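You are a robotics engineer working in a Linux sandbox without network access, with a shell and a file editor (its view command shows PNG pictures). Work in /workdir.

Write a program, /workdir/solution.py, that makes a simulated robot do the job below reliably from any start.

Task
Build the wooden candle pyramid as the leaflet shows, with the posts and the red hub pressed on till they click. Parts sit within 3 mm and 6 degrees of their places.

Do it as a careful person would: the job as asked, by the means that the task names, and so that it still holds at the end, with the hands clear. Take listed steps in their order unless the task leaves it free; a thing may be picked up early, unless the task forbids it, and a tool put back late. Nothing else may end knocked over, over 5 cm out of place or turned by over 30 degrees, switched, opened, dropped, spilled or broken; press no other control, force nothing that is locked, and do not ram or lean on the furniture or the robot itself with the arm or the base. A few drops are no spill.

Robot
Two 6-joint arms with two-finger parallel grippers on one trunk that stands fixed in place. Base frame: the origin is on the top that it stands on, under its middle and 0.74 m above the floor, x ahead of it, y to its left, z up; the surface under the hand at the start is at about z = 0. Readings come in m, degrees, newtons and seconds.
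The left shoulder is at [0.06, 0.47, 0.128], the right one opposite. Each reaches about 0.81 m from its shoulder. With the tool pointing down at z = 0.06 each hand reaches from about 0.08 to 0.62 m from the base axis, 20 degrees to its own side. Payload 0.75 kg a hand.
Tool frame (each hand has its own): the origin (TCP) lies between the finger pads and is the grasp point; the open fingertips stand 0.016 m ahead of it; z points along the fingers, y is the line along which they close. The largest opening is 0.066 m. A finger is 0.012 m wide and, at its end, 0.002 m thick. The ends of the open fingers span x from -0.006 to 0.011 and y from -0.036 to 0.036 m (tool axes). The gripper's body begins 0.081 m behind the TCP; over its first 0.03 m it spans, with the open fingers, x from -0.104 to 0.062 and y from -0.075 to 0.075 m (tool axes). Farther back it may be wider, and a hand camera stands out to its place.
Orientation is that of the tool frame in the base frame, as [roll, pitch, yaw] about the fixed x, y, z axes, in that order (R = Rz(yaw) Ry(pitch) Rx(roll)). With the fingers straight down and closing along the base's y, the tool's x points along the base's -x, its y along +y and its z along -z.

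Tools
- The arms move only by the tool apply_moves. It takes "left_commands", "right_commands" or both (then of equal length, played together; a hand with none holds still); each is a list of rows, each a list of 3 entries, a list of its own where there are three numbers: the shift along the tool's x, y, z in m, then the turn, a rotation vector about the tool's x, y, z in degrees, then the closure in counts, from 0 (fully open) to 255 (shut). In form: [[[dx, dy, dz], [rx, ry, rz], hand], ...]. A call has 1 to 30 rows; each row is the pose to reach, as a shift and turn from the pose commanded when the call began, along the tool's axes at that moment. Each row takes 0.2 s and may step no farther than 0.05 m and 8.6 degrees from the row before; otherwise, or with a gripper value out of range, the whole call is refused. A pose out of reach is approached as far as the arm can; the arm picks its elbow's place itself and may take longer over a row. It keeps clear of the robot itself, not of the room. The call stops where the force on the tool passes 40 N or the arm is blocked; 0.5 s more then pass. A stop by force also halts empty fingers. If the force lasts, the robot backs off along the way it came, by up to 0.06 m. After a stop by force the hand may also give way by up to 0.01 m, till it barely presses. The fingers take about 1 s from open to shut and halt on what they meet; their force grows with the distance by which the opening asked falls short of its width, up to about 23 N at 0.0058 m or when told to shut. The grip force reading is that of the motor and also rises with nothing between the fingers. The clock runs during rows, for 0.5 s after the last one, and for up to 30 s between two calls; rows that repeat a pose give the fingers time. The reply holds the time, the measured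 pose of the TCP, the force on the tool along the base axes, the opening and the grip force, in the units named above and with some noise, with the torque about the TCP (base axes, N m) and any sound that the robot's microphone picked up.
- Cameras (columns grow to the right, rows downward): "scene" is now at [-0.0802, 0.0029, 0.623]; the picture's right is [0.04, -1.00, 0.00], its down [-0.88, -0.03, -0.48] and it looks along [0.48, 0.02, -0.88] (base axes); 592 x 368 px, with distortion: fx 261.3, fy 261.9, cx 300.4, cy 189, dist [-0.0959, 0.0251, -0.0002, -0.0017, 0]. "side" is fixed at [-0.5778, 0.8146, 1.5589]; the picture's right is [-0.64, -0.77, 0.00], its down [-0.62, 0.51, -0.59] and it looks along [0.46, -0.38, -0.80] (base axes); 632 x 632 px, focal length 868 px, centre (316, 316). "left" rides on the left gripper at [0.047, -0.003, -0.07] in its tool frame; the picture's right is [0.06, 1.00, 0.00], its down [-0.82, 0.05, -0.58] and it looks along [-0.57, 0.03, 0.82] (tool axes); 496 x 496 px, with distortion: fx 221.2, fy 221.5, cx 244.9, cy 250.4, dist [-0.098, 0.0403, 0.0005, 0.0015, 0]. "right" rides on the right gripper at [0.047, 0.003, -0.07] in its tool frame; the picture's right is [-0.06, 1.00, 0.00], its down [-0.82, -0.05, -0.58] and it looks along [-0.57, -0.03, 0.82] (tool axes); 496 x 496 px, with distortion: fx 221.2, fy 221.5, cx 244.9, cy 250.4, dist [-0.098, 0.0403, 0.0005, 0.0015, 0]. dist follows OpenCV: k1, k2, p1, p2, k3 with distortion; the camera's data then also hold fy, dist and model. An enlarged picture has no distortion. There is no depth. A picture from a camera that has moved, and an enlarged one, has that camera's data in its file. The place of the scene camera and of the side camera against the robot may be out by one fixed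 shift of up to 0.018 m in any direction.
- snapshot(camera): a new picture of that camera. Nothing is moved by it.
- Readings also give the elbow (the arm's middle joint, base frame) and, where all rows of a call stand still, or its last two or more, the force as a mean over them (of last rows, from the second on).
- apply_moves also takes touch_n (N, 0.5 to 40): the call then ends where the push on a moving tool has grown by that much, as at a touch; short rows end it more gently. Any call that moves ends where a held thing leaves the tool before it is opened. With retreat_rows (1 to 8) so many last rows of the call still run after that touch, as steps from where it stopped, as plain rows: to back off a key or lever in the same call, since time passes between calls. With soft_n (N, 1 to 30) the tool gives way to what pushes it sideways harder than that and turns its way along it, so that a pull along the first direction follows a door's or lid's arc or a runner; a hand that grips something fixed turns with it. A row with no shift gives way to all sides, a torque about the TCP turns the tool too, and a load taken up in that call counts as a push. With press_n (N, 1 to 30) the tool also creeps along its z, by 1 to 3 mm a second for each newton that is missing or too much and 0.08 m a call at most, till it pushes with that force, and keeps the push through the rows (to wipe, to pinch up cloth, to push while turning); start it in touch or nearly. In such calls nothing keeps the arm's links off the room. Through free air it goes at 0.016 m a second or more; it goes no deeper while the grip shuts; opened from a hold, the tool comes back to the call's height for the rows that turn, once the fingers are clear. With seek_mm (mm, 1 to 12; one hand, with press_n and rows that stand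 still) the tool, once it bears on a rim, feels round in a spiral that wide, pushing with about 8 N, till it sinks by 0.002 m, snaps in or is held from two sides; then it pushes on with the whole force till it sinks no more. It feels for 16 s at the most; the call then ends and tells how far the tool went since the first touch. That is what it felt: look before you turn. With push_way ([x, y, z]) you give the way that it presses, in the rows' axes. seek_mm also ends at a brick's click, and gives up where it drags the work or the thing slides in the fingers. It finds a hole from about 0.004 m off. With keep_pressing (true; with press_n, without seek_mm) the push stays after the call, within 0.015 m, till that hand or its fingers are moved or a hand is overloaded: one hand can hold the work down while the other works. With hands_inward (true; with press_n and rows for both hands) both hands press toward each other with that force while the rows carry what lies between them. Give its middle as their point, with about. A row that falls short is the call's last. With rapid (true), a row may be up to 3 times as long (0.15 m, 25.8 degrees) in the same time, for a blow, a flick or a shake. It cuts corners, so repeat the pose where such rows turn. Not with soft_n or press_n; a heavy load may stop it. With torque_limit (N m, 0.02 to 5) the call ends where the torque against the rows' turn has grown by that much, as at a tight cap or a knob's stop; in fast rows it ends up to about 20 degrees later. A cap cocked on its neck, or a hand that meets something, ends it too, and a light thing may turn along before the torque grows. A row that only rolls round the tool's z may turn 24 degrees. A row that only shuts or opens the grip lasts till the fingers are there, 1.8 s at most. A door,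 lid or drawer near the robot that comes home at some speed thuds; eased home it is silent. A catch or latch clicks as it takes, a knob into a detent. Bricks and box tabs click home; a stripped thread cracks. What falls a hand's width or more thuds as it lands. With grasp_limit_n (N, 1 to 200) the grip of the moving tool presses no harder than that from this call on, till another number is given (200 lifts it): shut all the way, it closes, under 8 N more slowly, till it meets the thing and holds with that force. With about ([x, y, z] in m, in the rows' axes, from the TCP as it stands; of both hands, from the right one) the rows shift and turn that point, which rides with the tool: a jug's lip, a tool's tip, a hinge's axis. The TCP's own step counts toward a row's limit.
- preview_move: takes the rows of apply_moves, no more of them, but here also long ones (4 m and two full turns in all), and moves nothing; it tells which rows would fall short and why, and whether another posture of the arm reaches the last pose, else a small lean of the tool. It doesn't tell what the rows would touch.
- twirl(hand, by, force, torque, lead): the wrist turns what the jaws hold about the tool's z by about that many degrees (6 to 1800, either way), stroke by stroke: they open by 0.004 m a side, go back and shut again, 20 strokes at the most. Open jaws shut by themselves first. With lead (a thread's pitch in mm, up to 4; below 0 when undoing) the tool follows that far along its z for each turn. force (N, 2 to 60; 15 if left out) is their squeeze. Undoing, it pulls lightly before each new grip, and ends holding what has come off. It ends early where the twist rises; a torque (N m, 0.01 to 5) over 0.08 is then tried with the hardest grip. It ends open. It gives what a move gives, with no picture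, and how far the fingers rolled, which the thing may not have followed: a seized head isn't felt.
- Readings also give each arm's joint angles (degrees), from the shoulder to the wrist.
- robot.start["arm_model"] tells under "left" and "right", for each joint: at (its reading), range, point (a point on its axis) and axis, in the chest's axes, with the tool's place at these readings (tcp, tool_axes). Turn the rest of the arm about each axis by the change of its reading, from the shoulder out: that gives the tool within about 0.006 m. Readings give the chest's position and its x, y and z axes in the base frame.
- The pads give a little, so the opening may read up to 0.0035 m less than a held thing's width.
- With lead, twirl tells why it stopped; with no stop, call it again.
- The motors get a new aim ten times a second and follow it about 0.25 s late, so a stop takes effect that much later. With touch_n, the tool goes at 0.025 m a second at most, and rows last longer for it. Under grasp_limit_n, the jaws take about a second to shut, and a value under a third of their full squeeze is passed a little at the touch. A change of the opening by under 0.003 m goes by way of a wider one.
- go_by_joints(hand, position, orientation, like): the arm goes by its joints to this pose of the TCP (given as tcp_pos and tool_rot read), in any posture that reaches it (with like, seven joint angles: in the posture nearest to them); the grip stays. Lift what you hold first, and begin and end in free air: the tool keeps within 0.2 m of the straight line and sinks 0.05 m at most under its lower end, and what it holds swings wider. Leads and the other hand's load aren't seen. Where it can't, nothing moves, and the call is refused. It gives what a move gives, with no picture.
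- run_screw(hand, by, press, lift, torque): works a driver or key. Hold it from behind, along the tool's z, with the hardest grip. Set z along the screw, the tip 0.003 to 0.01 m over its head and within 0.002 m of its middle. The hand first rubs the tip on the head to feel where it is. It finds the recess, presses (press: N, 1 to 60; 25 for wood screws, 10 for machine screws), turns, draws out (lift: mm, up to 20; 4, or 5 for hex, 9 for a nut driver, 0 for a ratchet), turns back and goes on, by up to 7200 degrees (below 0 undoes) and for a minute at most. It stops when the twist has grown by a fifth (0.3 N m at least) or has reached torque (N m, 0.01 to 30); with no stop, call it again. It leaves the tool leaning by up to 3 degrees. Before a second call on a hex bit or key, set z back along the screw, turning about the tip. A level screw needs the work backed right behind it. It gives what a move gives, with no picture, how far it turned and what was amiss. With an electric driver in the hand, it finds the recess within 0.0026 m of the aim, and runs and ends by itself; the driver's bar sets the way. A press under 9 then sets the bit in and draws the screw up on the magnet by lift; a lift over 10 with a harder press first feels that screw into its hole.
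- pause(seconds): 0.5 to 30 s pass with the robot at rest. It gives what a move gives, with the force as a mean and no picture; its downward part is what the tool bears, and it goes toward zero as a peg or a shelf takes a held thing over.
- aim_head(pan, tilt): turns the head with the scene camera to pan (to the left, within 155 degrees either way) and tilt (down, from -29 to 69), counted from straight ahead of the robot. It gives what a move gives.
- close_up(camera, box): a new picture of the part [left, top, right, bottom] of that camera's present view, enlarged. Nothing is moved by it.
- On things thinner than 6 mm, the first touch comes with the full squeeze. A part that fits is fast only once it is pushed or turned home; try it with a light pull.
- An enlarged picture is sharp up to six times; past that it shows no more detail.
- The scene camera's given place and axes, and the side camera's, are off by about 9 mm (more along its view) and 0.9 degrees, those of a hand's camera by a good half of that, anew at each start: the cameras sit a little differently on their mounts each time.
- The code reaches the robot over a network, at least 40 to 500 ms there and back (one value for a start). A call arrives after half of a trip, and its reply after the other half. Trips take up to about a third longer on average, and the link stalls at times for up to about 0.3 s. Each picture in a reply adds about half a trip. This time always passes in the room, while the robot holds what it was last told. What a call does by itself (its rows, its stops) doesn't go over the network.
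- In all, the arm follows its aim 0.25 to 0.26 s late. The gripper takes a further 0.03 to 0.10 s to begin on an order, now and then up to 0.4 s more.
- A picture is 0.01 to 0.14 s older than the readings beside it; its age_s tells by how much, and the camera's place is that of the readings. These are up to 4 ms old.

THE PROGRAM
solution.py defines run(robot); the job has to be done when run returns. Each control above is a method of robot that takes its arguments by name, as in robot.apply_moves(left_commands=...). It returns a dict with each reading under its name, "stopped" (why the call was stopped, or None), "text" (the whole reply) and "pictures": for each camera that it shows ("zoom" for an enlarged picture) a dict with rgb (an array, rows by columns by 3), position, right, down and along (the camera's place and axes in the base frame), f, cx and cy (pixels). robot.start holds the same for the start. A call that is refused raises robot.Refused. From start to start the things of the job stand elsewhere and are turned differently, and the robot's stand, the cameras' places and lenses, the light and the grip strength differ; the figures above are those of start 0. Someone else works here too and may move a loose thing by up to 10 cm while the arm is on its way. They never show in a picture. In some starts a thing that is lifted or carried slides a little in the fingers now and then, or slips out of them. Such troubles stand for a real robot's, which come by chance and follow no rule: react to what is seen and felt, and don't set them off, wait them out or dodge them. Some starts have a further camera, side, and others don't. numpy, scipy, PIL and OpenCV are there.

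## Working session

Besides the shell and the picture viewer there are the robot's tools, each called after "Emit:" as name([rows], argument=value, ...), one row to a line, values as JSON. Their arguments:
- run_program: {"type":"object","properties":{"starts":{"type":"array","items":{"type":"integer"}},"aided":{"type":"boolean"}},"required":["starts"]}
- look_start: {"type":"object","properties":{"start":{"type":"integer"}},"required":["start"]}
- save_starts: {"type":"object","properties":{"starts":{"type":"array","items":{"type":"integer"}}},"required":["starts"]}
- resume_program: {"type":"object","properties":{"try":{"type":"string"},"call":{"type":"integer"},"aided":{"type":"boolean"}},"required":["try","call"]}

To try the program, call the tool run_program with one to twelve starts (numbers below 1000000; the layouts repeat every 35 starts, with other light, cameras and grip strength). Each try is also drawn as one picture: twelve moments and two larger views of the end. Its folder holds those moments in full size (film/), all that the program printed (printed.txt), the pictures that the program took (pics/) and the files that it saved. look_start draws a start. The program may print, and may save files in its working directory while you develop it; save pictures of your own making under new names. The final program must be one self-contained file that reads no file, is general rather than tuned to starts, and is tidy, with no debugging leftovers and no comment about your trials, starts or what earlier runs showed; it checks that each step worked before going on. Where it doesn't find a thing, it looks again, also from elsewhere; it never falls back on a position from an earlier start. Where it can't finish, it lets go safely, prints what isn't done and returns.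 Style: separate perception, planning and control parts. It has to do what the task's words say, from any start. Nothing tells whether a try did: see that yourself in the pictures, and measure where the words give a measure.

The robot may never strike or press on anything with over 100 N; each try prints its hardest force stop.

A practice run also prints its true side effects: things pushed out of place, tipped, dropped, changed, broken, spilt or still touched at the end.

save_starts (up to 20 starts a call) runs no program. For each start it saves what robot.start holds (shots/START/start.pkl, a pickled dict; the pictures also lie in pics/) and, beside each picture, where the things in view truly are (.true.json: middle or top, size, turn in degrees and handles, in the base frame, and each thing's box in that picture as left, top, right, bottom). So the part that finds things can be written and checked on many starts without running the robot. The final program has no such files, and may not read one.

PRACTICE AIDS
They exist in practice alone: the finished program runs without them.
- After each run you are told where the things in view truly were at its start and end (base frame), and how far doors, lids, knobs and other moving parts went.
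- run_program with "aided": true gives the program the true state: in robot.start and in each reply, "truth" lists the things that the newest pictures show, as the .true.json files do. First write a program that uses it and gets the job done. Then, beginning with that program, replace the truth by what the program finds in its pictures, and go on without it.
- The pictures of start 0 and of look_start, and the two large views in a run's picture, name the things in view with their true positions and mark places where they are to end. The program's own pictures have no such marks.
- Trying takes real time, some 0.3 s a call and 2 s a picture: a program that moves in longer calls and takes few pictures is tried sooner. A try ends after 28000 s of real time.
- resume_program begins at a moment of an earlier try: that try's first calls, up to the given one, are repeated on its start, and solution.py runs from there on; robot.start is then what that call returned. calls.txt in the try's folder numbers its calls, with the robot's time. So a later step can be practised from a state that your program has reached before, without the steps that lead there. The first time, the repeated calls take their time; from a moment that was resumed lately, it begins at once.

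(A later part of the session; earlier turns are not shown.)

```bash
cd /workdir && cat src/d_vision.py src/e_arm.py
```

```text
# ======================================================================================
# Perception: pictures, and fitting a solid's outline to them
# ======================================================================================

def ramp(value, width):
    return 0.5 + 0.5 * np.tanh(value / (2 * width))


class Palette:
    """One camera's colour cast, taken from the green of the table."""

    def __init__(self, rgb):
        self.cast = np.array([-0.17, -0.2], np.float32)
        for _ in range(3):
            red, blue, light = self.tones(rgb[::3, ::3])
            green = (red < 0.09) & (np.abs(blue) < 0.14) & (light > 3.8)
            if green.mean() > 0.03:
                self.cast += [np.median(red[green]), np.median(blue[green])]

    def tones(self, rgb):
        logs = np.log(rgb.astype(np.float32) + 6)
        return logs[..., 0] - logs[..., 1] - self.cast[0], logs[..., 2] - logs[..., 1] - self.cast[1], logs.max(-1)

    def likeness(self, rgb):
        """For each material, how much each pixel looks like it (0 to 1)."""
        rgb = cv2.GaussianBlur(rgb, (0, 0), 0.6)
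        red, blue, light = self.tones(rgb)
        glare, burnt = ramp(light - 5.5, 0.02), ramp(rgb[..., 1] - np.float32(240), 4)
        grey = ramp(red - 0.1, 0.02) * ramp(0.38 - red, 0.03) * ramp(blue + 0.07, 0.03)
        dark = ramp(4.1 - light, 0.1)
        looks = np.empty((11,) + red.shape, np.float32)
        looks[TABLE] = ramp(0.12 - red, 0.02) * ramp(blue + 0.25, 0.04) * (1 - glare)
        looks[WOOD] = (ramp(red - 0.23 + 0.15 * glare + 0.3 * burnt, 0.03) * ramp(0.72 - red, 0.04)
                       * ramp(0.02 + 0.15 * burnt - blue, 0.03) * ramp(blue + 0.62, 0.05))
        looks[RED] = ramp(red - 0.63, 0.05) * ramp(blue + 0.25, 0.05)
        looks[WHITE] = looks[PAPER] = np.maximum(grey, glare * ramp(blue + 0.07, 0.03)) * ramp(light - 4.2, 0.1)
        looks[BLACK] = looks[GRIPPER] = ramp(4.35 - light, 0.1) * ramp(0.5 - red, 0.05) * ramp(red - 0.07, 0.03)
        looks[BRASS] = ramp(red - 0.05, 0.05) * ramp(-0.5 - blue + 0.3 * glare, 0.06)
        looks[STEEL] = ramp(red - 0.04, 0.03) * ramp(0.4 - red, 0.03) * ramp(blue + 0.15, 0.04)
        looks[HOLE] = np.maximum(dark, 0.4 * looks[RED])
        looks[BROWN] = ramp(red - 0.4, 0.03) * ramp(0.72 - red, 0.04) * ramp(blue + 0.24, 0.03)
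        return looks


class View:
    """An undistorted picture. Points are given in the camera's frame."""

    def __init__(self, picture, palette):
        self.focal, self.centre = picture['f'], np.array([picture['cx'], picture['cy']])
        self.rgb = picture['rgb']
        if 'dist' in picture:
            lens = np.array([[self.focal, 0, self.centre[0]], [0, picture['fy'], self.centre[1]], [0, 0, 1]])
            plain = np.array([[self.focal, 0, self.centre[0]], [0, self.focal, self.centre[1]], [0, 0, 1]])
            self.rgb = cv2.undistort(self.rgb, lens, np.array(picture['dist']), None, plain)
        self.size = np.array(self.rgb.shape[1::-1])
        self.colour = cv2.cvtColor(self.rgb.astype(np.float32) / 255, cv2.COLOR_RGB2Lab)
        self.looks = palette.likeness(self.rgb)

    def project(self, points):
        return points[..., :2] / np.maximum(points[..., 2:], 1e-3) * self.focal + self.centre

    def rays(self, pixels):
        return unit(np.c_[(pixels - self.centre) / self.focal, np.ones(len(pixels))])

    def holds(self, pixels, margin=3):
        return ((pixels >= margin) & (pixels < self.size - 1 - margin)).all(-1)

    def like(self, material, pixels):
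        column, row = np.moveaxis(np.clip(np.rint(pixels), 0, self.size - 1).astype(int), -1, 0)
        return self.looks[material, row, column]

    def shows(self, points, others, stride=6):
        """Which of these points are in the picture and not hidden behind the (solid, frame) pairs."""
        pixels = self.project(points)
        cells, index = np.unique(np.rint(pixels.reshape(-1, 2).clip(0, self.size) / stride) @ (1, 1j), return_inverse=True)
        far = cast_all(others, self.rays(np.c_[cells.real, cells.imag] * stride))[0][index].reshape(points.shape[:-1])
        return self.holds(pixels) & (far > np.linalg.norm(points, axis=-1) - 6)


def cast_all(bodies, rays):
    """Distance, material, normal and index of the first of the (solid, frame) pairs on each ray."""
    count = len(rays)
    far, material, normal, which = np.full(count, np.inf), np.full(count, TABLE), np.zeros((count, 3)), np.full(count, -1)
    for index, (solid, frame) in enumerate(bodies):
        middle, radius = solid.bounds()
        middle = carry(frame, middle)
        near = np.flatnonzero(middle @ middle - np.maximum(rays @ middle, 0) ** 2 < radius ** 2)
        if len(near):
            reach, stuff, facing = solid.cast(inverse(frame)[:3, 3], rays[near] @ frame[:3, :3])
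            first = reach < far[near]
            near = near[first]
            far[near], material[near], normal[near], which[near] = reach[first], stuff[first], facing[first], index
    return far, material, normal, which


class Outline:
    """Points on the visible edges of a solid in one view, with the material on either side."""

    def __init__(self, view, solid, frame, others=(), count=260):
        self.view = view
        eye = inverse(frame)[:3, 3]
        scale = norm(carry(frame, solid.bounds()[0])) / view.focal
        points, tangents = solid.contours(eye, max(2.5 * scale, solid.bounds()[1] / 45))
        keep = view.holds(view.project(carry(frame, points)))
        points, tangents = points[keep], tangents[keep]
        keep = solid.cast(eye, unit(points - eye))[0] > np.linalg.norm(points - eye, axis=1) - 0.6
        points, tangents = points[keep], tangents[keep]
        seen = carry(frame, points)
        pixels = view.project(seen)
        along = unit(view.project(carry(frame, points + 0.1 * tangents)) - pixels)
        normals = np.c_[-along[:, 1], along[:, 0]]
        bodies = [(solid, frame), *others]
        back, front = (cast_all(bodies, view.rays(pixels + side * normals)) for side in (-0.8, 0.8))
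        distance = np.linalg.norm(seen, axis=1)
        hidden = np.zeros(len(points), bool)
        for side in (-3, 3) if len(others) else ():
            far, material = cast_all(others, view.rays(pixels + side * normals))[:2]
            hidden |= (far < distance - 1.5) | ((material == GRIPPER) & (far < distance + 12))
        with np.errstate(invalid='ignore'):
            step = np.abs(back[0] - front[0]) > 5
        crease = (back[2] * front[2]).sum(1) < 0.45
        shows = (back[1] != front[1]) | ((step | crease) & (back[1] != GRIPPER))
        keep = np.flatnonzero(shows & ~hidden & ((back[3] == 0) | (front[3] == 0)))
        keep = keep[np.linspace(0, len(keep) - 1, min(count, len(keep))).astype(int)]
        self.points, self.pixels, self.normals = points[keep], pixels[keep], normals[keep]
        self.sides = np.c_[back[1][keep], front[1][keep]]
        self.own = np.c_[back[3][keep] == 0, front[3][keep] == 0]
        self.plain = self.sides[:, 0] == self.sides[:, 1]
        self.frame, self.scale = frame, scale

    def search(self, reach, choices=4):
        """Finds the likeliest picture edges across each point."""
        view, steps = self.view, np.arange(-reach - 3, reach + 4)
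        line = self.pixels[:, None] + self.normals[:, None] * steps[:, None]
        along = np.c_[self.normals[:, 1], -self.normals[:, 0]][:, None]
        colour = sum(cv2.remap(view.colour, (line + along * aside).astype(np.float32), None, cv2.INTER_LINEAR,
                               borderMode=cv2.BORDER_REPLICATE) for aside in (-1.5, 0, 1.5)) / 3
        slope = np.linalg.norm((colour[:, 2:] - colour[:, :-2]) * (0.6, 1, 1), axis=2)
        before, peak, after = slope[:, 1:-3], slope[:, 2:-2], slope[:, 3:-1]
        offset = steps[3:-3] + np.clip(0.5 * (before - after) / np.minimum(before - 2 * peak + after, -1e-6), -0.5, 0.5)
        score = ((peak >= before) & (peak > after) & (peak > 1.2)) * peak / (peak + 4)
        length = 2 * reach + 1
        for side, starts in enumerate(((0, 1, 2), (4, 5, 6))):
            mine, theirs = (view.like(self.sides[:, k, None], line) for k in (side, 1 - side))
            near = np.max([mine[:, k:k + length] for k in starts], axis=0)
            alien = 1 - np.min([theirs[:, k:k + length] for k in starts], axis=0)
            score = score * np.where(self.own[:, side, None], 0.1 + 0.9 * near, 0.15 + 0.85 * np.maximum(near, 0.6 * alien))
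        lighter = colour[:, 5:-1, 0] - colour[:, 1:-5, 0]
        gloomy = np.isin(self.sides, (HOLE, BLACK, GRIPPER)).astype(int)
        score = score * np.where(lighter * (gloomy[:, :1] - gloomy[:, 1:]) < 0, 0.2, 1)
        score = score * np.where(self.plain, 0.5, 1)[:, None]
        best = np.argsort(-score / (1 + (offset / reach) ** 2), axis=1)[:, :choices]
        self.offsets, self.scores = np.take_along_axis(offset, best, 1), np.take_along_axis(score, best, 1)
        return self

    def agreement(self):
        return float((self.scores / (1 + (self.offsets / 2.5) ** 2)).max(1).mean()) if len(self.points) else 0.0

    def misses(self, frame, blur):
        """Each point's distance from its best edge, that edge's score, and how a step moves the point."""
        seen = carry(frame, self.points)
        gaps = self.offsets - ((self.view.project(seen) - self.pixels) * self.normals).sum(1)[:, None]
        best = (self.scores / (1 + (gaps / blur) ** 2)).argmax(1)[:, None]
        gain = self.view.focal / seen[:, 2:]
        push = (gain * np.c_[self.normals, -(self.normals * seen[:, :2]).sum(1) / seen[:, 2]]) @ frame[:3, :3]
        return (np.take_along_axis(gaps, best, 1)[:, 0], np.take_along_axis(self.scores, best, 1)[:, 0],
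                np.c_[push, np.radians(np.cross(self.points, push))])

    def scan(self, offsets, width):
        """How well the colours on both sides of the outline agree with each shift (camera frame)."""
        use = np.flatnonzero(~self.plain)
        use = use[::max(1, len(use) // 70)]
        if len(use) < 6:
            return np.zeros(len(offsets))
        pixels = self.view.project(carry(self.frame, self.points[use]) + offsets[:, None])
        agree = 1
        for side, sign in enumerate((-1, 1)):
            probe = pixels + sign * width * self.normals[use]
            mine, theirs = (self.view.like(self.sides[use, k], probe) for k in (side, 1 - side))
            agree = agree * np.where(self.own[use, side], mine, np.maximum(mine, 0.6 * (1 - theirs)))
        return (agree * self.view.holds(pixels)).mean(1)


class Fit:
    """A solid's frame in the camera, refined on its edges from a start and a Gaussian prior."""

    ROUNDS = ((12, (8, 5, 3)), (6, (3, 2, 1.5)), (3, (1.2, 0.9, 0.9)))

    def __init__(self, sights, prior, spread, start=None, rounds=ROUNDS):
        self.frame = prior if start is None else start
        self.support, self.count, self.surprise = 0.0, 0, 0.0
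        stiffness = np.linalg.inv(spread)
        for reach, blurs in rounds:
            outlines = [Outline(view, solid, self.frame, others) for view, solid, others in sights]
            self.outlines = outlines = [line.search(reach) for line in outlines if len(line.points) >= 8]
            if not outlines:
                self.support = 0.0
                return
            for blur in blurs:
                gap, score, slopes = map(np.concatenate, zip(*(line.misses(self.frame, blur) for line in outlines)))
                weight = score / (1 + (gap / blur) ** 2) ** 2 * min(1, 30 / len(gap))
                self.information, pull = slopes.T @ (slopes * weight[:, None]), slopes.T @ (weight * gap)
                step = np.linalg.solve(self.information + stiffness, pull + stiffness @ difference(self.frame, prior))
                self.frame, self.pull = nudge(self.frame, step), pull - self.information @ step
        worth = np.where(np.concatenate([line.plain for line in outlines]), 0.3, 1)
        found = np.minimum(score / worth.clip(0.5) / 0.35, 1) / (1 + (gap / 1.3) ** 4)
        self.support, self.count = float(found @ worth / worth.sum()), float(worth.sum())
        step = difference(prior, self.frame)
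        self.surprise = float(np.sqrt(step @ stiffness @ step))

    def merit(self):
        return self.support * self.count / (self.count + 10) - 0.002 * self.surprise ** 2

    def trusted(self):
        return self.support > 0.5 and self.count >= 14 and self.surprise < 7


# ======================================================================================
# The arms' kinematics
# ======================================================================================

SIDES = {'left': 1, 'right': -1}
ELBOW = np.array([59.55, 0, 300])
FOREARM, WRIST_TO_TCP = 300, 199.8
JOINT_AXES = (Z, Y, Y, Z, Y, Z)
JOINT_LEVERS = np.array([9, 9, 6, 3.5, 3.5, 2])
JOINT_RANGE = np.array([(-170, 170), (-100, 68), (16, 170), (-170, 170), (-100, 122), (-170, 170)])


class Kinematics:
    """One arm. Its joints turn about z, y, y, z, y, z; with all at zero it points straight up."""

    def __init__(self, side):
        self.shoulder = np.array([60, 470 * side, 128.0])
        self.links = np.array([shift(*link) for link in (self.shoulder, 0 * Z, ELBOW, FOREARM * Z, 0 * Z, 0 * Z)])
        self.turns = np.array([np.pad(skew(axis), (0, 1)) for axis in JOINT_AXES])

    def frames(self, joints):
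        """The frame after each joint, and last the tool's; for one posture or an array of them."""
        angles = np.radians(joints)[..., None, None]
        steps = self.links + np.sin(angles) * self.turns + (1 - np.cos(angles)) * (self.turns @ self.turns)
        frames = list(itertools.accumulate(np.moveaxis(steps, -3, 0), np.matmul))
        return frames + [frames[-1] @ shift(z=WRIST_TO_TCP)]

    def forward(self, joints):
        return self.frames(joints)[-1]

    def jacobian(self, joints):
        """The tool's step, in its own axes, for a degree of each joint."""
        *frames, tool = self.frames(joints)
        axes = np.array([frame[:3, :3] @ axis for frame, axis in zip(frames, JOINT_AXES)])
        levers = tool[:3, 3] - np.array([frame[:3, 3] for frame in frames])
        return np.c_[np.radians(np.cross(axes, levers)) @ tool[:3, :3], axes @ tool[:3, :3]].T

    def solve(self, tool, strict=True):
        """The joints for a tool pose, elbow up and wrist bent down. Too far gives None, or else the nearest."""
        wrist = tool[:3, 3] - WRIST_TO_TCP * tool[:3, 2] - self.shoulder
        out, upper = np.hypot(wrist[0], wrist[1]), norm(ELBOW)
        cosine = (out ** 2 + wrist[2] ** 2 - upper ** 2 - FOREARM ** 2) / (2 * upper * FOREARM)
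        if abs(cosine) > 1 and strict:
            return None
        cosine = min(max(cosine, -1), 1)
        bend, offset = np.arccos(cosine), np.arctan2(ELBOW[0], ELBOW[2])
        lean = np.arctan2(out, wrist[2]) - np.arctan2(FOREARM * np.sin(bend), upper + FOREARM * cosine)
        swing, lean, bend = bearing(wrist), np.degrees(lean - offset), np.degrees(bend + offset)
        rest = (rot(Z * swing) @ rot(Y * (lean + bend))).T @ tool[:3, :3]
        return np.array([swing, lean, bend, bearing(rest[:, 2]), np.degrees(np.arccos(np.clip(rest[2, 2], -1, 1))),
                         bearing((-rest[2, 0], rest[2, 1]))])


def aimed(yaw, pitch=0.0, roll=0.0):
    """A tool orientation: fingers down, leaning by pitch toward yaw, with the camera behind them."""
    return rot(Z * yaw) @ rot(Y * (180 - pitch)) @ rot(X * roll)
```

```bash
cd /workdir && cat src/f_belief.py src/g_eyes.py
```

```text
# ======================================================================================
# Perception: one joint belief about where the hands, the cameras and the things are
# ======================================================================================

class Body:
    """Anything with a pose. Its uncertain frame follows a known link from its parent."""

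    def __init__(self, belief, kind=None):
        self.belief, self.kind = belief, kind
        self.parent, self.link, self.frame, self.slack = None, np.eye(4), np.eye(4), None
        self.slot = belief.enrol(self)

    def world(self):
        local = self.link @ self.frame
        return local if self.parent is None else self.parent.world() @ local

    def slopes(self):
        """The step, in its own axes, that each unknown of the belief gives this body."""
        result = np.zeros((6, len(self.belief.spread)))
        if self.parent is not None:
            result = adjoint(inverse(self.link @ self.frame)) @ self.parent.slopes()
        result[:, self.slot] += np.eye(6)
        return result

    def correct(self, step):
        self.frame = nudge(self.frame, step)

    def put(self, parent, frame, doubt, about=None):
        """Forgets what was known and sets the body anew."""
        self.parent, self.frame = parent, frame
        self.belief.spread[self.slot, :] = self.belief.spread[:, self.slot] = 0
        self.loosen(doubt, about)
        return self

    def change(self, by):
        """Moves the body by a known shift and turn in its own axes."""
        steps, spread = adjoint(inverse(by)), self.belief.spread
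        self.frame = self.frame @ by
        spread[self.slot, :] = steps @ spread[self.slot, :]
        spread[:, self.slot] = spread[:, self.slot] @ steps.T

    def loosen(self, doubt, about=None):
        """Adds doubt: shifts and turns in the frame `about`, by default the parent's axes at the body."""
        about = shift(*self.frame[:3, 3]) if about is None else about
        steps = adjoint(inverse(self.frame) @ about) * doubt
        self.belief.spread[self.slot, self.slot] += steps @ steps.T

    def fade(self, keep, doubt):
        """Lets a passing error die away and a new one of the same size take its place."""
        self.frame = nudge(np.eye(4), keep * difference(np.eye(4), self.frame))
        self.belief.spread[self.slot, :] *= keep
        self.belief.spread[:, self.slot] *= keep
        self.belief.spread[self.slot, self.slot] += (1 - keep ** 2) * np.diag(np.square(doubt))


class Linkage(Body):
    """An arm's end. Its unknowns are the offsets of the joints from their readings."""

    def __init__(self, belief, kinematics):
        super().__init__(belief)
        self.kinematics, self.joints, self.offsets = kinematics, np.zeros(6), np.zeros(6)
        belief.spread[self.slot, self.slot] = np.diag(np.square([0.8, 0.6, 0.8, 2.5, 1.5, 2.5]))

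    def world(self):
        return self.kinematics.forward(self.joints + self.offsets)

    def slopes(self):
        result = np.zeros((6, len(self.belief.spread)))
        result[:, self.slot] = self.kinematics.jacobian(self.joints + self.offsets)
        return result

    def correct(self, step):
        self.offsets = self.offsets + step


class Belief:
    """A Kalman filter with six unknowns for each body."""

    MODEL_ERROR = np.diag(np.square([0.12, 0.12, 0.12, 0.12, 0.12, 0.12]))

    def __init__(self):
        self.bodies, self.spread = [], np.zeros((0, 0))

    def enrol(self, body):
        self.bodies.append(body)
        self.spread = np.pad(self.spread, (0, 6))
        return slice(len(self.spread) - 6, len(self.spread))

    def between(self, viewer, body):
        """The body's frame in the viewer's, its covariance, and its slopes."""
        frame = inverse(viewer.world()) @ body.world()
        slopes = body.slopes() - adjoint(inverse(frame)) @ viewer.slopes()
        return frame, slopes @ self.spread @ slopes.T, slopes

    def learn(self, viewer, body, seen, information, pull=np.zeros(6)):
        """Takes in a measurement: the body's frame as seen, and how firmly each step of it is held."""
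        frame, spread, slopes = self.between(viewer, body)
        temper = np.linalg.inv(np.eye(6) + information @ self.MODEL_ERROR)
        information = temper @ information
        pull = temper @ pull + information @ difference(frame, seen)
        gain = self.spread @ slopes.T @ np.linalg.inv(np.eye(6) + information @ spread)
        for other, step in zip(self.bodies, (gain @ pull).reshape(-1, 6)):
            other.correct(step)
        self.spread = self.spread - gain @ information @ slopes @ self.spread
        self.spread = (self.spread + self.spread.T) / 2


class Seat:
    """A place in the pyramid for one part."""

    def __init__(self, kind, parent, frame):
        self.kind, self.parent, self.frame = kind, parent, frame
        self.part, self.clicked = None, False

    def world(self):
        return self.parent.world() @ self.frame

    def nearest(self, frame):
        """Of the frames in which a part fills this seat, the one nearest to the given frame."""
        yaw = yaw_of(inverse(self.world()) @ frame)
        return self.world() @ spin(yaw - wrap(yaw, self.kind.period) if self.kind.period >= 180 else yaw)

    def takes(self, frame):
        """Whether a part at this frame sits in it."""
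        step = difference(self.nearest(frame), frame)
        return norm(step[:3]) < 3 and norm(step[3:]) < 9

    def holds(self, part):
        """Whether this part is home in it."""
        return part.kind is self.kind and self.takes(part.world()) and (self.clicked or self.kind not in (POST, HUB))


class Scene:
    """The kit, those of its things whose places are known, and what stands round them."""

    def __init__(self, rig):
        self.hands = rig.hands
        self.kit = [Body(rig.belief, kind) for kind in KINDS for _ in range(kind.count)]
        self.seats = [Seat(kind, self.one(parent), frame) for kind, parent, frames in STEPS for frame in frames]
        self.found, self.room, self.table = set(), [], None

    def known(self, thing):
        return thing in self.found and (thing.parent not in self.kit or self.known(thing.parent))

    @property
    def things(self):
        return [thing for thing in self.kit if self.known(thing)]

    def all(self, kind):
        return [thing for thing in self.things if thing.kind is kind]

    def one(self, kind):
        return next(thing for thing in self.kit if thing.kind is kind)

    def lost(self):
        return [thing for thing in self.kit if thing not in self.found]

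    def loose(self, kind=None):
        return [thing for thing in self.things if thing.parent is None and kind in (None, thing.kind)]

    def free(self, kind=None):
        return [seat for seat in self.seats if seat.part is None and kind in (None, seat.kind)]

    def family(self, body):
        """The thing and all that is fitted to it."""
        return [body] + [member for thing in self.things if thing.parent is body for member in self.family(thing)]

    def pyramid(self):
        return [member for base in self.all(BASE) for member in self.family(base)]

    def settle(self, part, doubt):
        """Notes where a part has come to rest: home in a seat, or loose."""
        frame = part.world()
        for seat in self.seats:
            seat.part = None if seat.part is part else seat.part
        seat = next((seat for seat in self.free(part.kind) if seat.parent in self.pyramid() and seat.holds(part)), None)
        if seat:
            seat.part = part.put(seat.parent, inverse(seat.parent.world()) @ frame, doubt)
        elif part.parent is not None:
            part.put(None, frame, doubt)
        part.slack = ((3, 3, 4, 5, 5, 8) if seat else (6, 6, 3, 7, 7, 10), None)
        return seat

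    def forget(self, thing):
        self.found.discard(thing)
        for seat in self.seats:
            seat.part = None if seat.part is thing else seat.part

    def shapes(self, *without):
        """The solids and frames of all but these things and hands."""
        shapes = [(thing.kind.solid, thing.world()) for thing in self.things if thing not in without]
        arms = [shape for hand in self.hands.values() if hand not in without for shape in hand.shapes()]
        return shapes + arms + [(STAND, np.eye(4))] + self.room

    def clearance(self, kind, frame, *without):
        """How far a thing put there would be from all else; below 0 it would overlap."""
        points = carry(frame, kind.cloud[::len(kind.cloud) // 200 + 1])
        return min(solid.distance(carry(inverse(other), points)).min() for solid, other in self.shapes(*without))


# ======================================================================================
# Perception: taking pictures and measuring known things in them
# ======================================================================================

def camera_frame(picture):
    left, _, right = np.linalg.svd(np.c_[picture['right'], picture['down'], picture['along']])
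    return pose(left @ right, 1000 * np.array(picture['position']))


class Camera(Body):
    def __init__(self, belief, name, picture):
        super().__init__(belief)
        self.name, self.palette = name, Palette(picture['rgb'])
        self.size = np.array(picture['rgb'].shape[1::-1])
        self.lens = np.array([[picture['f'], 0, picture['cx']], [0, picture.get('fy', picture['f']), picture['cy']], [0, 0, 1]])
        self.distortion = np.array(picture.get('dist', np.zeros(5)), float)

    def box_round(self, points, margin, zoom=6):
        """The part of the picture, in its proportions, that shows these points of the world."""
        seen = carry(inverse(self.world()), points)
        seen = np.c_[np.clip(seen[:, :2] / seen[:, 2:].clip(10), -1.3, 1.3), np.ones(len(seen))]
        pixels = cv2.projectPoints(seen, np.zeros(3), np.zeros(3), self.lens, self.distortion)[0][:, 0]
        low, high = np.clip(pixels.min(0) - margin, 0, self.size), np.clip(pixels.max(0) + margin, 0, self.size)
        size = self.size * np.clip(((high - low) / self.size).max(), min(1 / zoom, 1), 1)
        corner = np.clip((low + high - size) / 2, 0, self.size - size)
        return [int(value) for value in (*corner, *(corner + size))]


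class Eyes:
    """Measures things with the cameras and corrects the belief."""

    FINEST = 0.2

    def __init__(self, rig, scene):
        self.rig, self.belief, self.scene = rig, rig.belief, scene

    def take(self, camera, box):
        picture = self.rig.call('close_up', camera=camera.name, box=box)['pictures']['zoom']
        if camera.name in self.rig.hands:
            self.rig.hands[camera.name].follow(camera_frame(picture) @ inverse(camera.link))
        else:
            camera.link = camera_frame(picture)
        return View(picture, camera.palette)

    def frame(self, camera, bodies, slack=0):
        """A close-up of these things, with room for the doubt about them."""
        points = np.vstack([carry(body.world(), body.kind.cloud) for body in bodies])
        zoom = 6
        for body in bodies:
            frame, spread, _ = self.belief.between(camera, body)
            scale = norm(carry(frame, body.kind.solid.bounds()[0])) / camera.lens[0, 0]
            slack = max(slack, 2.5 * np.sqrt(np.diag(spread)[:3].max()) / scale)
            zoom = min(zoom, scale / self.FINEST)
        return self.take(camera, camera.box_round(points, 8 + slack, zoom))

    def others(self, camera, *without):
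        """All else that may show or hide something, in the camera's frame."""
        hand, eye = self.rig.hands.get(camera.name), inverse(camera.world())
        shapes = self.scene.shapes(hand, *without) + (hand.shapes()[:1] if hand else [])
        return [(solid, eye @ frame) for solid, frame in shapes]

    def fit(self, camera, view, body, change=np.eye(4)):
        """The best fit near where the thing is believed to be after this change."""
        prior, spread, _ = self.belief.between(camera, body)
        steps = adjoint(inverse(change))
        prior, spread = prior @ change, steps @ spread @ steps.T + Belief.MODEL_ERROR
        sight = (view, body.kind.solid, self.others(camera, body))
        best = Fit([sight], prior, spread)
        start = best_shift(sight, prior, spread)
        if norm(start[:3, 3] - best.frame[:3, 3]) > 1.5:
            best = max(best, Fit([sight], prior, spread, start), key=Fit.merit)
        best.change = change
        return best

    def measure(self, camera, view, body, changes=(np.eye(4),)):
        """Fits the thing near where it is believed to be, or may have slid; tells whether it was there."""
        fit = max((self.fit(camera, view, body, change) for change in changes), key=Fit.merit)
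        if fit.support < 0.72 and body.slack is not None:
            firm = self.belief.spread.copy()
            body.loosen(*body.slack)
            loose = max((self.fit(camera, view, body, change) for change in changes), key=Fit.merit)
            if loose.trusted() and loose.support > fit.support + 0.1:
                fit = loose
            else:
                self.belief.spread = firm
        if fit.trusted():
            body.change(fit.change)
            self.belief.learn(camera, body, fit.frame, fit.information, fit.pull)
        return fit.trusted()

    def look(self, camera, body):
        return self.measure(camera, self.frame(camera, [body]), body)

    def measure_turning(self, camera, view, body):
        """Measures a thing that may have turned about its axis by any angle."""
        fitted = [part for part in self.scene.things if part.parent is body]
        points, materials = landmarks([(body.kind.solid, np.eye(4))] + [(part.kind.solid, part.frame) for part in fitted])
        prior, frame = self.belief.between(camera, body)[0], self.fit(camera, view, body).frame
        frame = frame @ spin(-difference(prior, frame)[5])
        angles = np.arange(-180, 180, 1.5)
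        seen = np.array([carry(frame @ spin(angle), points) for angle in angles])
        shown = view.shows(seen, self.others(camera, *self.scene.family(body)))
        scores = np.where(shown, view.like(materials, view.project(seen)), 0.5).mean(1) - np.abs(angles) / 6000
        body.change(spin(angles[scores.argmax()]))
        body.loosen((0.1, 0.1, 0.1, 0.2, 0.2, 3))
        return self.measure(camera, view, body)

    def find_mount(self, hand):
        """Finds where the camera sits on the hand from the fingers, seen at two openings."""
        sights = []
        for gap in (26, 56):
            hand.set_gap(gap)
            view = self.take(hand.camera, [int(side) for side in hand.camera.size.take([0, 1, 0, 1]) * (0.22, 0.2, 0.78, 0.76)])
            sights.append((view, make_fingers(hand.gap, False), ()))
        prior = start = inverse(hand.camera.link)
        for reach, step, width in ((18, 2, 6), (2, 0.5, 3)):
            offsets = grid(*[np.arange(-reach, reach + step, step)] * 3)
            scores = sum(Outline(view, solid, start).scan(offsets, width) for view, solid, _ in sights)
            start = moved(start, offsets[scores.argmax()])
        fit = Fit(sights, prior, np.diag(np.square([7, 7, 7, 0.6, 0.6, 0.6])), start)
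        if fit.support > 0.45:
            hand.camera.put(hand, prior @ inverse(fit.frame), (0.15, 0.15, 0.2, 0.1, 0.1, 0.1))
        return fit.support > 0.45


def landmarks(members, count=400):
    """Points on top of the (solid, frame) pairs by which a turn about the z axis shows, and their materials."""
    rings = np.array([heading(angle) for angle in range(0, 360, 2)]) * np.arange(14, 100, 2)[:, None, None]
    rays = unit(rings.reshape(-1, 3) - 3000 * Z)
    far, material = cast_all([(solid, shift(z=-3000) @ frame) for solid, frame in members], rays)[:2]
    ring = material.reshape(rings.shape[:2])
    rarity = (ring[:, :, None] != ring[:, None]).mean(2).ravel() * np.isfinite(far) / np.linalg.norm(rings, axis=2).ravel()
    chosen = np.searchsorted(np.cumsum(rarity), (np.arange(count) + 0.5) / count * rarity.sum())
    return 3000 * Z + rays[chosen] * far[chosen, None], material[chosen]


def best_shift(sight, frame, spread):
    """The frame, shifted within its doubt to where the colours along the outline agree best."""
    view, solid, others = sight
    outline = Outline(view, solid, frame, others)
    sizes, axes = np.linalg.eigh(frame[:3, :3] @ spread[:3, :3] @ frame[:3, :3].T)
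    middle, radius = solid.bounds()
    middle = carry(frame, middle)
    across = np.maximum(np.linalg.norm(np.cross(axes.T, unit(middle)), axis=1), radius / norm(middle))
    stride = max(1.5 * outline.scale, (np.sqrt(sizes.clip(0)) * across).max() / 6)
    counts = (3 * np.sqrt(sizes.clip(0)) * across / stride).astype(int)
    offsets = grid(*(np.arange(-count, count + 1) for count in counts)) * (stride / across) @ axes.T
    return moved(frame, offsets[outline.scan(offsets, max(2, stride / outline.scale)).argmax()])
```

```bash
cd /workdir && cat src/h_survey.py src/j_space.py
```

```text
# ======================================================================================
# Perception: finding things whose places are not known
# ======================================================================================

def stencil(kind, frame):
    """Points on the thing as the camera would see it, their materials, a ring round it, and its heart."""
    middle, radius = kind.solid.bounds()
    middle, span = carry(frame, middle), np.linspace(-1.15, 1.15, 39) * radius
    rays = unit(middle + grid(span, span, [0]) @ turn_between(Z, middle).T)
    far, material = (layer.reshape(39, 39) for layer in cast_all([(kind.solid, frame)], rays)[:2])
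    gap, nearest = ndimage.distance_transform_edt(~np.isfinite(far), return_indices=True)
    points = rays.reshape(39, 39, 3) * far[tuple(nearest)][..., None]
    low = carry(inverse(frame), points)[..., 2] < 100
    depth = ndimage.distance_transform_edt(low & (material == kind.colour))
    heart = points.reshape(-1, 3)[(depth - np.linalg.norm(points - middle, axis=2) / radius).argmax()]
    inside, ring = low & (gap == 0), low & (gap > 1) & (gap < 2.3)
    thin = inside.sum() // 70 + 1
    return points[inside][::thin], material[inside][::thin], points[ring][::ring.sum() // 50 + 1], heart


class Search:
    """Matches the things' colours with those parts of a view that nothing known explains."""

    CELL, LEAST = 220, 0.5

    def __init__(self, view, eye, others):
        self.view, self.eye = view, eye
        self.stride = max(1, round(3 * view.focal / eye[2, 3] * -eye[2, 2]))
        self.looks = view.looks[:, ::self.stride, ::self.stride]
        self.rays = view.rays(grid(*(np.arange(count) * self.stride for count in self.looks.shape[1:]))[:, ::-1])
        self.taken = np.zeros(self.looks.shape, bool)
        self.taken[:] = (self.rays @ eye[2, :3] > -0.2).reshape(self.looks.shape[1:])
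        for solid, frame in others:
            self.explain(solid, frame)

    def explain(self, solid, frame):
        material = cast_all([(solid, frame)], self.rays)[1].reshape(self.looks.shape[1:])
        for stuff in set(np.unique(material)) - {TABLE}:
            layers = slice(None) if stuff in (GRIPPER, BROWN, PAPER) else stuff
            self.taken[layers] |= cv2.dilate(np.uint8(material == stuff), np.ones((5, 5))) > 0

    def sample(self, layers, material, points):
        pixels = self.view.project(points)
        column, row = np.moveaxis(np.rint(pixels / self.stride).astype(int), -1, 0)
        return layers[material, row.clip(0, layers.shape[1] - 1), column.clip(0, layers.shape[2] - 1)]

    def slide(self, rays, point):
        """The level shifts, in the camera's frame, that bring the point onto each ray."""
        up = self.eye[2, :3]
        return rays * ((point @ up) / (rays @ up))[:, None] - point

    def placings(self, kind, rests, seeds):
        """Frames in every rest and heading near each group of seeds, with that group."""
        below = inverse(self.eye)[:3, 3]
        spots = carry(self.eye, below + self.slide(seeds, below))[:, :2]
        cells = np.unique(spots // self.CELL, axis=0, return_inverse=True)[1].ravel()
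        for cell, rest in itertools.product(np.unique(cells), rests):
            for yaw in kind.yaws(rest):
                frame = spin(yaw) @ rest
                middle = carry(frame, kind.solid.bounds()[0])[:2]
                yield shift(*(spots[cells == cell].mean(0) - middle)) @ frame, seeds[cells == cell]

    def candidates(self, kind, rests, seats=()):
        """Frames in the world where the thing may be, resting anywhere or in a seat; the likeliest first."""
        fresh = self.looks * ~self.taken
        shown = np.maximum(np.maximum(fresh, fresh[kind.colour]), np.float32(0.45) * self.taken.any(0))
        radius, inward = kind.solid.bounds()[1], inverse(self.eye)
        seeds = np.zeros(fresh.shape[1:], bool)
        seeds[::int(radius / 100) + 1, ::int(radius / 100) + 1] = True
        seeds = self.rays[(seeds & (fresh[kind.colour] > 0.6)).ravel()]
        found = []
        for frame, near in [*self.placings(kind, rests, seeds), *((seat, None) for seat in seats)]:
            inside, material, ring, heart = stencil(kind, inward @ frame)
            shifts = np.zeros((1, 3)) if near is None else self.slide(near, heart)
            scores = self.sample(shown, material, inside + shifts[:, None]).mean(1)
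            shifts, scores = shifts[scores > self.LEAST], scores[scores > self.LEAST]
            scores = scores - self.sample(fresh, kind.colour, ring + shifts[:, None]).mean(1)
            while len(scores) and scores.max() > self.LEAST:
                best = shifts[scores.argmax()]
                found.append((scores.max() + (near is None), moved(frame, self.eye[:3, :3] @ best), inside + best))
                scores = np.where(np.linalg.norm(shifts - best, axis=1) > 0.7 * radius, scores, 0)
        tried = []
        for _, frame, inside in sorted(found, key=FIRST, reverse=True):
            marks = carry(frame, np.eye(3) * radius) * (kind.period > 0) + frame[:3, 3]
            free = self.sample(self.looks[kind.colour, None] * ~self.taken[kind.colour], 0, inside).mean() > 0.25
            if free and all(np.abs(marks - other).max() > 15 for other in tried):
                tried.append(marks)
                yield frame


class Survey:
    """Finds the table and everything on it."""

    ON_TABLE = (300, 300, 0.1, 0.05, 0.05, 8)
    ASKEW = (300, 300, 2, 5, 5, 10)

    def __init__(self, rig, scene, eyes):
        self.rig, self.belief, self.scene, self.eyes = rig, rig.belief, scene, eyes

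    def overview(self, camera):
        return self.eyes.take(camera, [0, 0, *map(int, camera.size)])

    def map_table(self, view):
        """Takes the table's edges from its green top, and tells walls from a neighbouring table."""
        eye = self.rig.head.world()
        green = ndimage.binary_opening(cv2.GaussianBlur(view.looks[TABLE], (0, 0), 1) > 0.6, iterations=2)
        labels = ndimage.label(green)[0]
        rays = view.rays(np.argwhere(labels == np.bincount(labels[green]).argmax())[:, ::-1]) @ eye[:3, :3].T
        points = eye[:3, 3] - rays * eye[2, 3] / rays[:, 2:]
        low, high = points.min(0), points.max(0)
        walled = []
        for turn in (0, 90, 180, 270):
            beyond = (low + high) / 2 + heading(turn) * ((high - low) / 2 + 50) + np.outer(range(-100, 300, 10), abs(heading(turn + 90)))
            walled.append(turn != 180 and view.like(WOOD, view.project(carry(inverse(eye), beyond))).mean() < 0.4)
        self.scene.table, self.scene.room = (low, high), [(make_room(low, high, walled), np.eye(4))]

    def tiles(self, camera):
        """Enlarged pictures that together cover the camera's view."""
        for corner in grid((0.3, 0, 0.6), (0.15, 0.4)):
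            yield self.eyes.take(camera, [int(side) for side in np.r_[corner, corner + 0.4] * np.tile(camera.size, 2)])

    def search(self, camera, view):
        """Looks for all lost things in this view; when few are left, also for fallen ones."""
        fallen = len(self.scene.lost()) < 6
        search = Search(view, camera.world(), self.eyes.others(camera))
        for kind in dict.fromkeys(thing.kind for thing in self.scene.lost()):
            wanted = [thing for thing in self.scene.lost() if thing.kind is kind]
            seats = [rack.world() @ seat for rack in self.scene.all(RACK) for seat in RACK_SEATS if kind is VANE]
            seats += [seat.world() for seat in self.scene.free(kind) if seat.parent in self.scene.pyramid()]
            search.eye, misses = camera.world(), 0
            for frame in search.candidates(kind, kind.rests if fallen else kind.rests[:1], seats):
                if self.confirm(camera, wanted[0], frame):
                    for member in self.scene.family(wanted.pop(0)):
                        search.explain(member.kind.solid, inverse(camera.world()) @ member.world())
                else:
                    misses += 1
                if not wanted or misses > 2 + len(wanted):
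                    break

    def confirm(self, camera, thing, frame):
        """Takes a closer look at a candidate, and keeps it if its edges are there."""
        standing = tilt_of(frame) < 1 and frame[2, 3] < 1 and thing.kind is not LEAFLET
        thing.put(None, frame, self.ON_TABLE if standing else self.ASKEW)
        thing.slack = None
        seen = self.belief.between(camera, thing)[0]
        ray = unit(inverse(seen)[:3, 3] - thing.kind.solid.bounds()[0])
        self.belief.learn(camera, thing, seen, np.pad((np.eye(3) - np.outer(ray, ray)) / 4 ** 2, (0, 3)))
        view = self.eyes.frame(camera, [thing])
        self.scene.found.add(thing)
        turning = thing.kind in (BASE, TURNTABLE, HUB) and tilt_of(frame) < 5
        if (self.eyes.measure_turning if turning else self.eyes.measure)(camera, view, thing):
            self.scene.settle(thing, (1, 1, 1, 1, 1, 2))
        else:
            self.scene.forget(thing)
        return thing in self.scene.found

    def gone(self, camera, view, thing):
        """Whether the view shows the thing's place without the thing."""
        points, materials = stencil(thing.kind, inverse(camera.world()) @ thing.world())[:2]
        shown = view.shows(points, self.eyes.others(camera, thing), 2)
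        like = np.maximum(view.like(materials, view.project(points)), view.like(thing.kind.colour, view.project(points)))
        return shown.mean() > 0.5 and like[shown].mean() < 0.45

    def review(self):
        """Forgets the loose things that have left their places, and looks for all that is lost."""
        head = self.rig.head
        view = self.overview(head)
        for thing in self.scene.loose():
            if thing.kind is not LEAFLET and self.gone(head, view, thing) and not self.eyes.look(head, thing):
                self.scene.forget(thing)
        return view

    def sweep(self, camera, view):
        """Searches the camera's whole view, then piece by piece; tells whether all is found."""
        for piece in itertools.chain([view], self.tiles(camera)):
            self.search(camera, piece)
            if not self.scene.lost():
                return True
        return False


# ======================================================================================
# Planning: free space, and routes through it
# ======================================================================================

TOOL = 6


def bunches(link, points, margins, size=16):
    """Splits a link's points into equal groups of neighbours. A row is: x, y, z, the room to keep, the link."""
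    groups, done = [np.c_[points, np.broadcast_to(margins, len(points)), np.full(len(points), link)]], []
    while groups:
        group = groups.pop()
        if len(group) <= size:
            done.append(np.resize(group, (size, 5)))
        else:
            group = group[np.argsort(group[:, np.ptp(group[:, :3], axis=0).argmax()])]
            groups += np.split(group, [size * -(-len(group) // (2 * size))])
    return np.array(done)


@functools.lru_cache(32)
def arm_bunches(gap):
    tips, whole = make_fingers(gap, False).cloud(4), make_fingers(gap).cloud(9)
    hand = np.vstack([tips, whole[whole[:, 2] < -30.5], PALM.cloud(10)])
    links = [solid.cloud(22) for solid in LINKS]
    links[1] = links[1][links[1][:, 2] > 45]
    return np.vstack([bunches(TOOL, hand, np.interp(hand[:, 2], (-90, -30, 10), (7, 4, 1))),
                      *(bunches(link, links[link], 12) for link in range(1, len(links)))])


class Space:
    """What one arm must keep clear of, with its fingers at a gap and perhaps a load in them."""

    def __init__(self, kinematics, shapes, gap, load=None, leeway=0):
        self.kinematics = kinematics
        rows = arm_bunches(round(gap)) if load is None else np.vstack([arm_bunches(round(gap)), bunches(TOOL, load, 1)])
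        self.points, self.margins, self.links = rows[..., :3], rows[..., 3] - leeway, rows[:, 0, 4].astype(int)
        self.middles = (self.points.min(1) + self.points.max(1)) / 2
        self.radii = (np.linalg.norm(self.points - self.middles[:, None], axis=2) + self.margins).max(1)
        self.shapes = [(solid, inverse(frame)) for solid, frame in shapes]
        self.balls = np.array([(*carry(frame, solid.bounds()[0]), solid.bounds()[1]) for solid, frame in shapes])

    def rooms(self, postures, enough):
        """The least spare room of the arm in each posture; below 0 it does not fit."""
        frames = np.stack(self.kinematics.frames(postures), 1)
        places = frames[:, self.links, :3]
        middles = (places[..., :3] @ self.middles[..., None])[..., 0] + places[..., 3]
        least = np.where(((postures < JOINT_RANGE[:, 0]) | (postures > JOINT_RANGE[:, 1])).any(1), -np.inf, enough)

        def narrow(distance, posture, bunch):
            close = distance(middles[posture, bunch, None], posture)[:, 0] - self.radii[bunch] < least[posture]
            posture, bunch = posture[close], bunch[close]
            if len(posture):
                place = places[posture, bunch]
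                points = self.points[bunch] @ place[..., :3].transpose(0, 2, 1) + place[:, None, :, 3]
                np.minimum.at(least, posture, (distance(points, posture) - self.margins[bunch]).min(1))

        narrow(lambda points, _: points[..., 2], *np.nonzero(middles[..., 2] - self.radii < enough))
        apart = cdist(middles.reshape(-1, 3), self.balls[:, :3]).reshape(*middles.shape[:2], -1)
        near = apart - self.balls[:, 3] - self.radii[:, None] < enough
        for index in np.flatnonzero(near.any((0, 1))):
            solid, inward = self.shapes[index]
            narrow(lambda points, _: solid.distance(carry(inward, points)), *np.nonzero(near[..., index]))
        for link, solid in enumerate(LINKS[:3]):
            own = frames[:, link]
            narrow(lambda points, posture: solid.distance((points - own[posture, None, :3, 3]) @ own[posture, :3, :3]),
                   *np.nonzero(np.tile(self.links == TOOL, (len(postures), 1))))
        return least

    def room(self, joints, enough=25.0):
        return float(self.rooms(np.array([joints]), enough)[0])

    def room_at(self, *tools, enough=25.0):
        """The least room at these tool poses."""
        postures = [self.kinematics.solve(tool) for tool in tools]
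        return -np.inf if any(joints is None for joints in postures) else self.rooms(np.array(postures), enough).min()

    def room_along(self, tool, *ways, enough=25.0):
        """The least room at this pose and on straight ways from it."""
        room = self.room_at(tool, enough=enough)
        tools = [moved(tool, way * share) for way in ways for share in np.linspace(0, 1, int(norm(way) / 12) + 2)[1:]]
        return room if room < 0 else self.room_at(*tools, enough=room)

    def route(self, start, goal, margin, grace=0):
        """Postures from start to goal, joined by straight lines of the joints; None if there are none.

        The margin is less near an end that has less room, and begins to grow at the distance `grace` from it."""
        ends = np.array([start, goal])
        places, spare = self.kinematics.forward(ends)[:, :3, 3], self.rooms(ends, 8.0) - 1

        def clear(postures):
            away = (cdist(self.kinematics.forward(postures)[:, :3, 3], places) - grace).clip(0)
            need = (spare + 0.1 * away).min(1).clip(None, margin)
            return self.rooms(postures, need.max()) >= need

        def joins(first, second):
            postures = np.linspace(first, second, int(joint_travel(second - first) / 12) + 5)[1:-1]
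            return clear(postures[::5]).all() and clear(postures).all()

        if joins(start, goal):
            return [goal]
        vias = np.array(self.detours(start, goal) + self.detours(goal, start))
        nodes = np.vstack([ends, vias[clear(vias)]])
        lengths, checked = cdist(nodes * JOINT_LEVERS, nodes * JOINT_LEVERS) + 120, set()
        lengths[0, 1] = lengths[1, 0] = 0
        for _ in range(600):
            following, path = dijkstra(lengths, indices=1, return_predecessors=True)[1], [0]
            while path[-1] > 1 or len(path) == 1:
                path.append(following[path[-1]])
            if path[-1] < 0:
                break
            for leg in sorted(set(zip(path, path[1:])) - checked):
                if not joins(*nodes[list(leg)]):
                    lengths[leg] = lengths[leg[::-1]] = 0
                    break
                checked.add(leg)
            else:
                return list(nodes[path[1:]])
        return self.route(start, goal, margin, grace + 50) if grace < 100 else None

    def detours(self, joints, other):
        """Postures above and beside this one, and high ones on the way to the other."""
        tool = self.kinematics.forward(joints)
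        ways = [Z * up + heading(joints[0] + turn) * aside for up, aside in ((10, 35), (60, 50), (130, 80))
                for turn in range(0, 360, 60)] + [Z * 40, Z * 90, Z * 160, -50 * tool[:3, 2], -110 * tool[:3, 2]]
        vias = [self.kinematics.solve(moved(tool, way)) for way in ways]
        for lean, bend in ((0, 70), (-12, 85), (10, 45), (-10, 55)):
            vias += [np.array([joints[0], lean, bend, 0, 70, twist]) for twist in (joints[5], other[5])]
        return [via for via in vias if via is not None]


def joint_travel(change):
    """Roughly how far the gripper's points move for this change of the joints."""
    return norm(change * JOINT_LEVERS)
```

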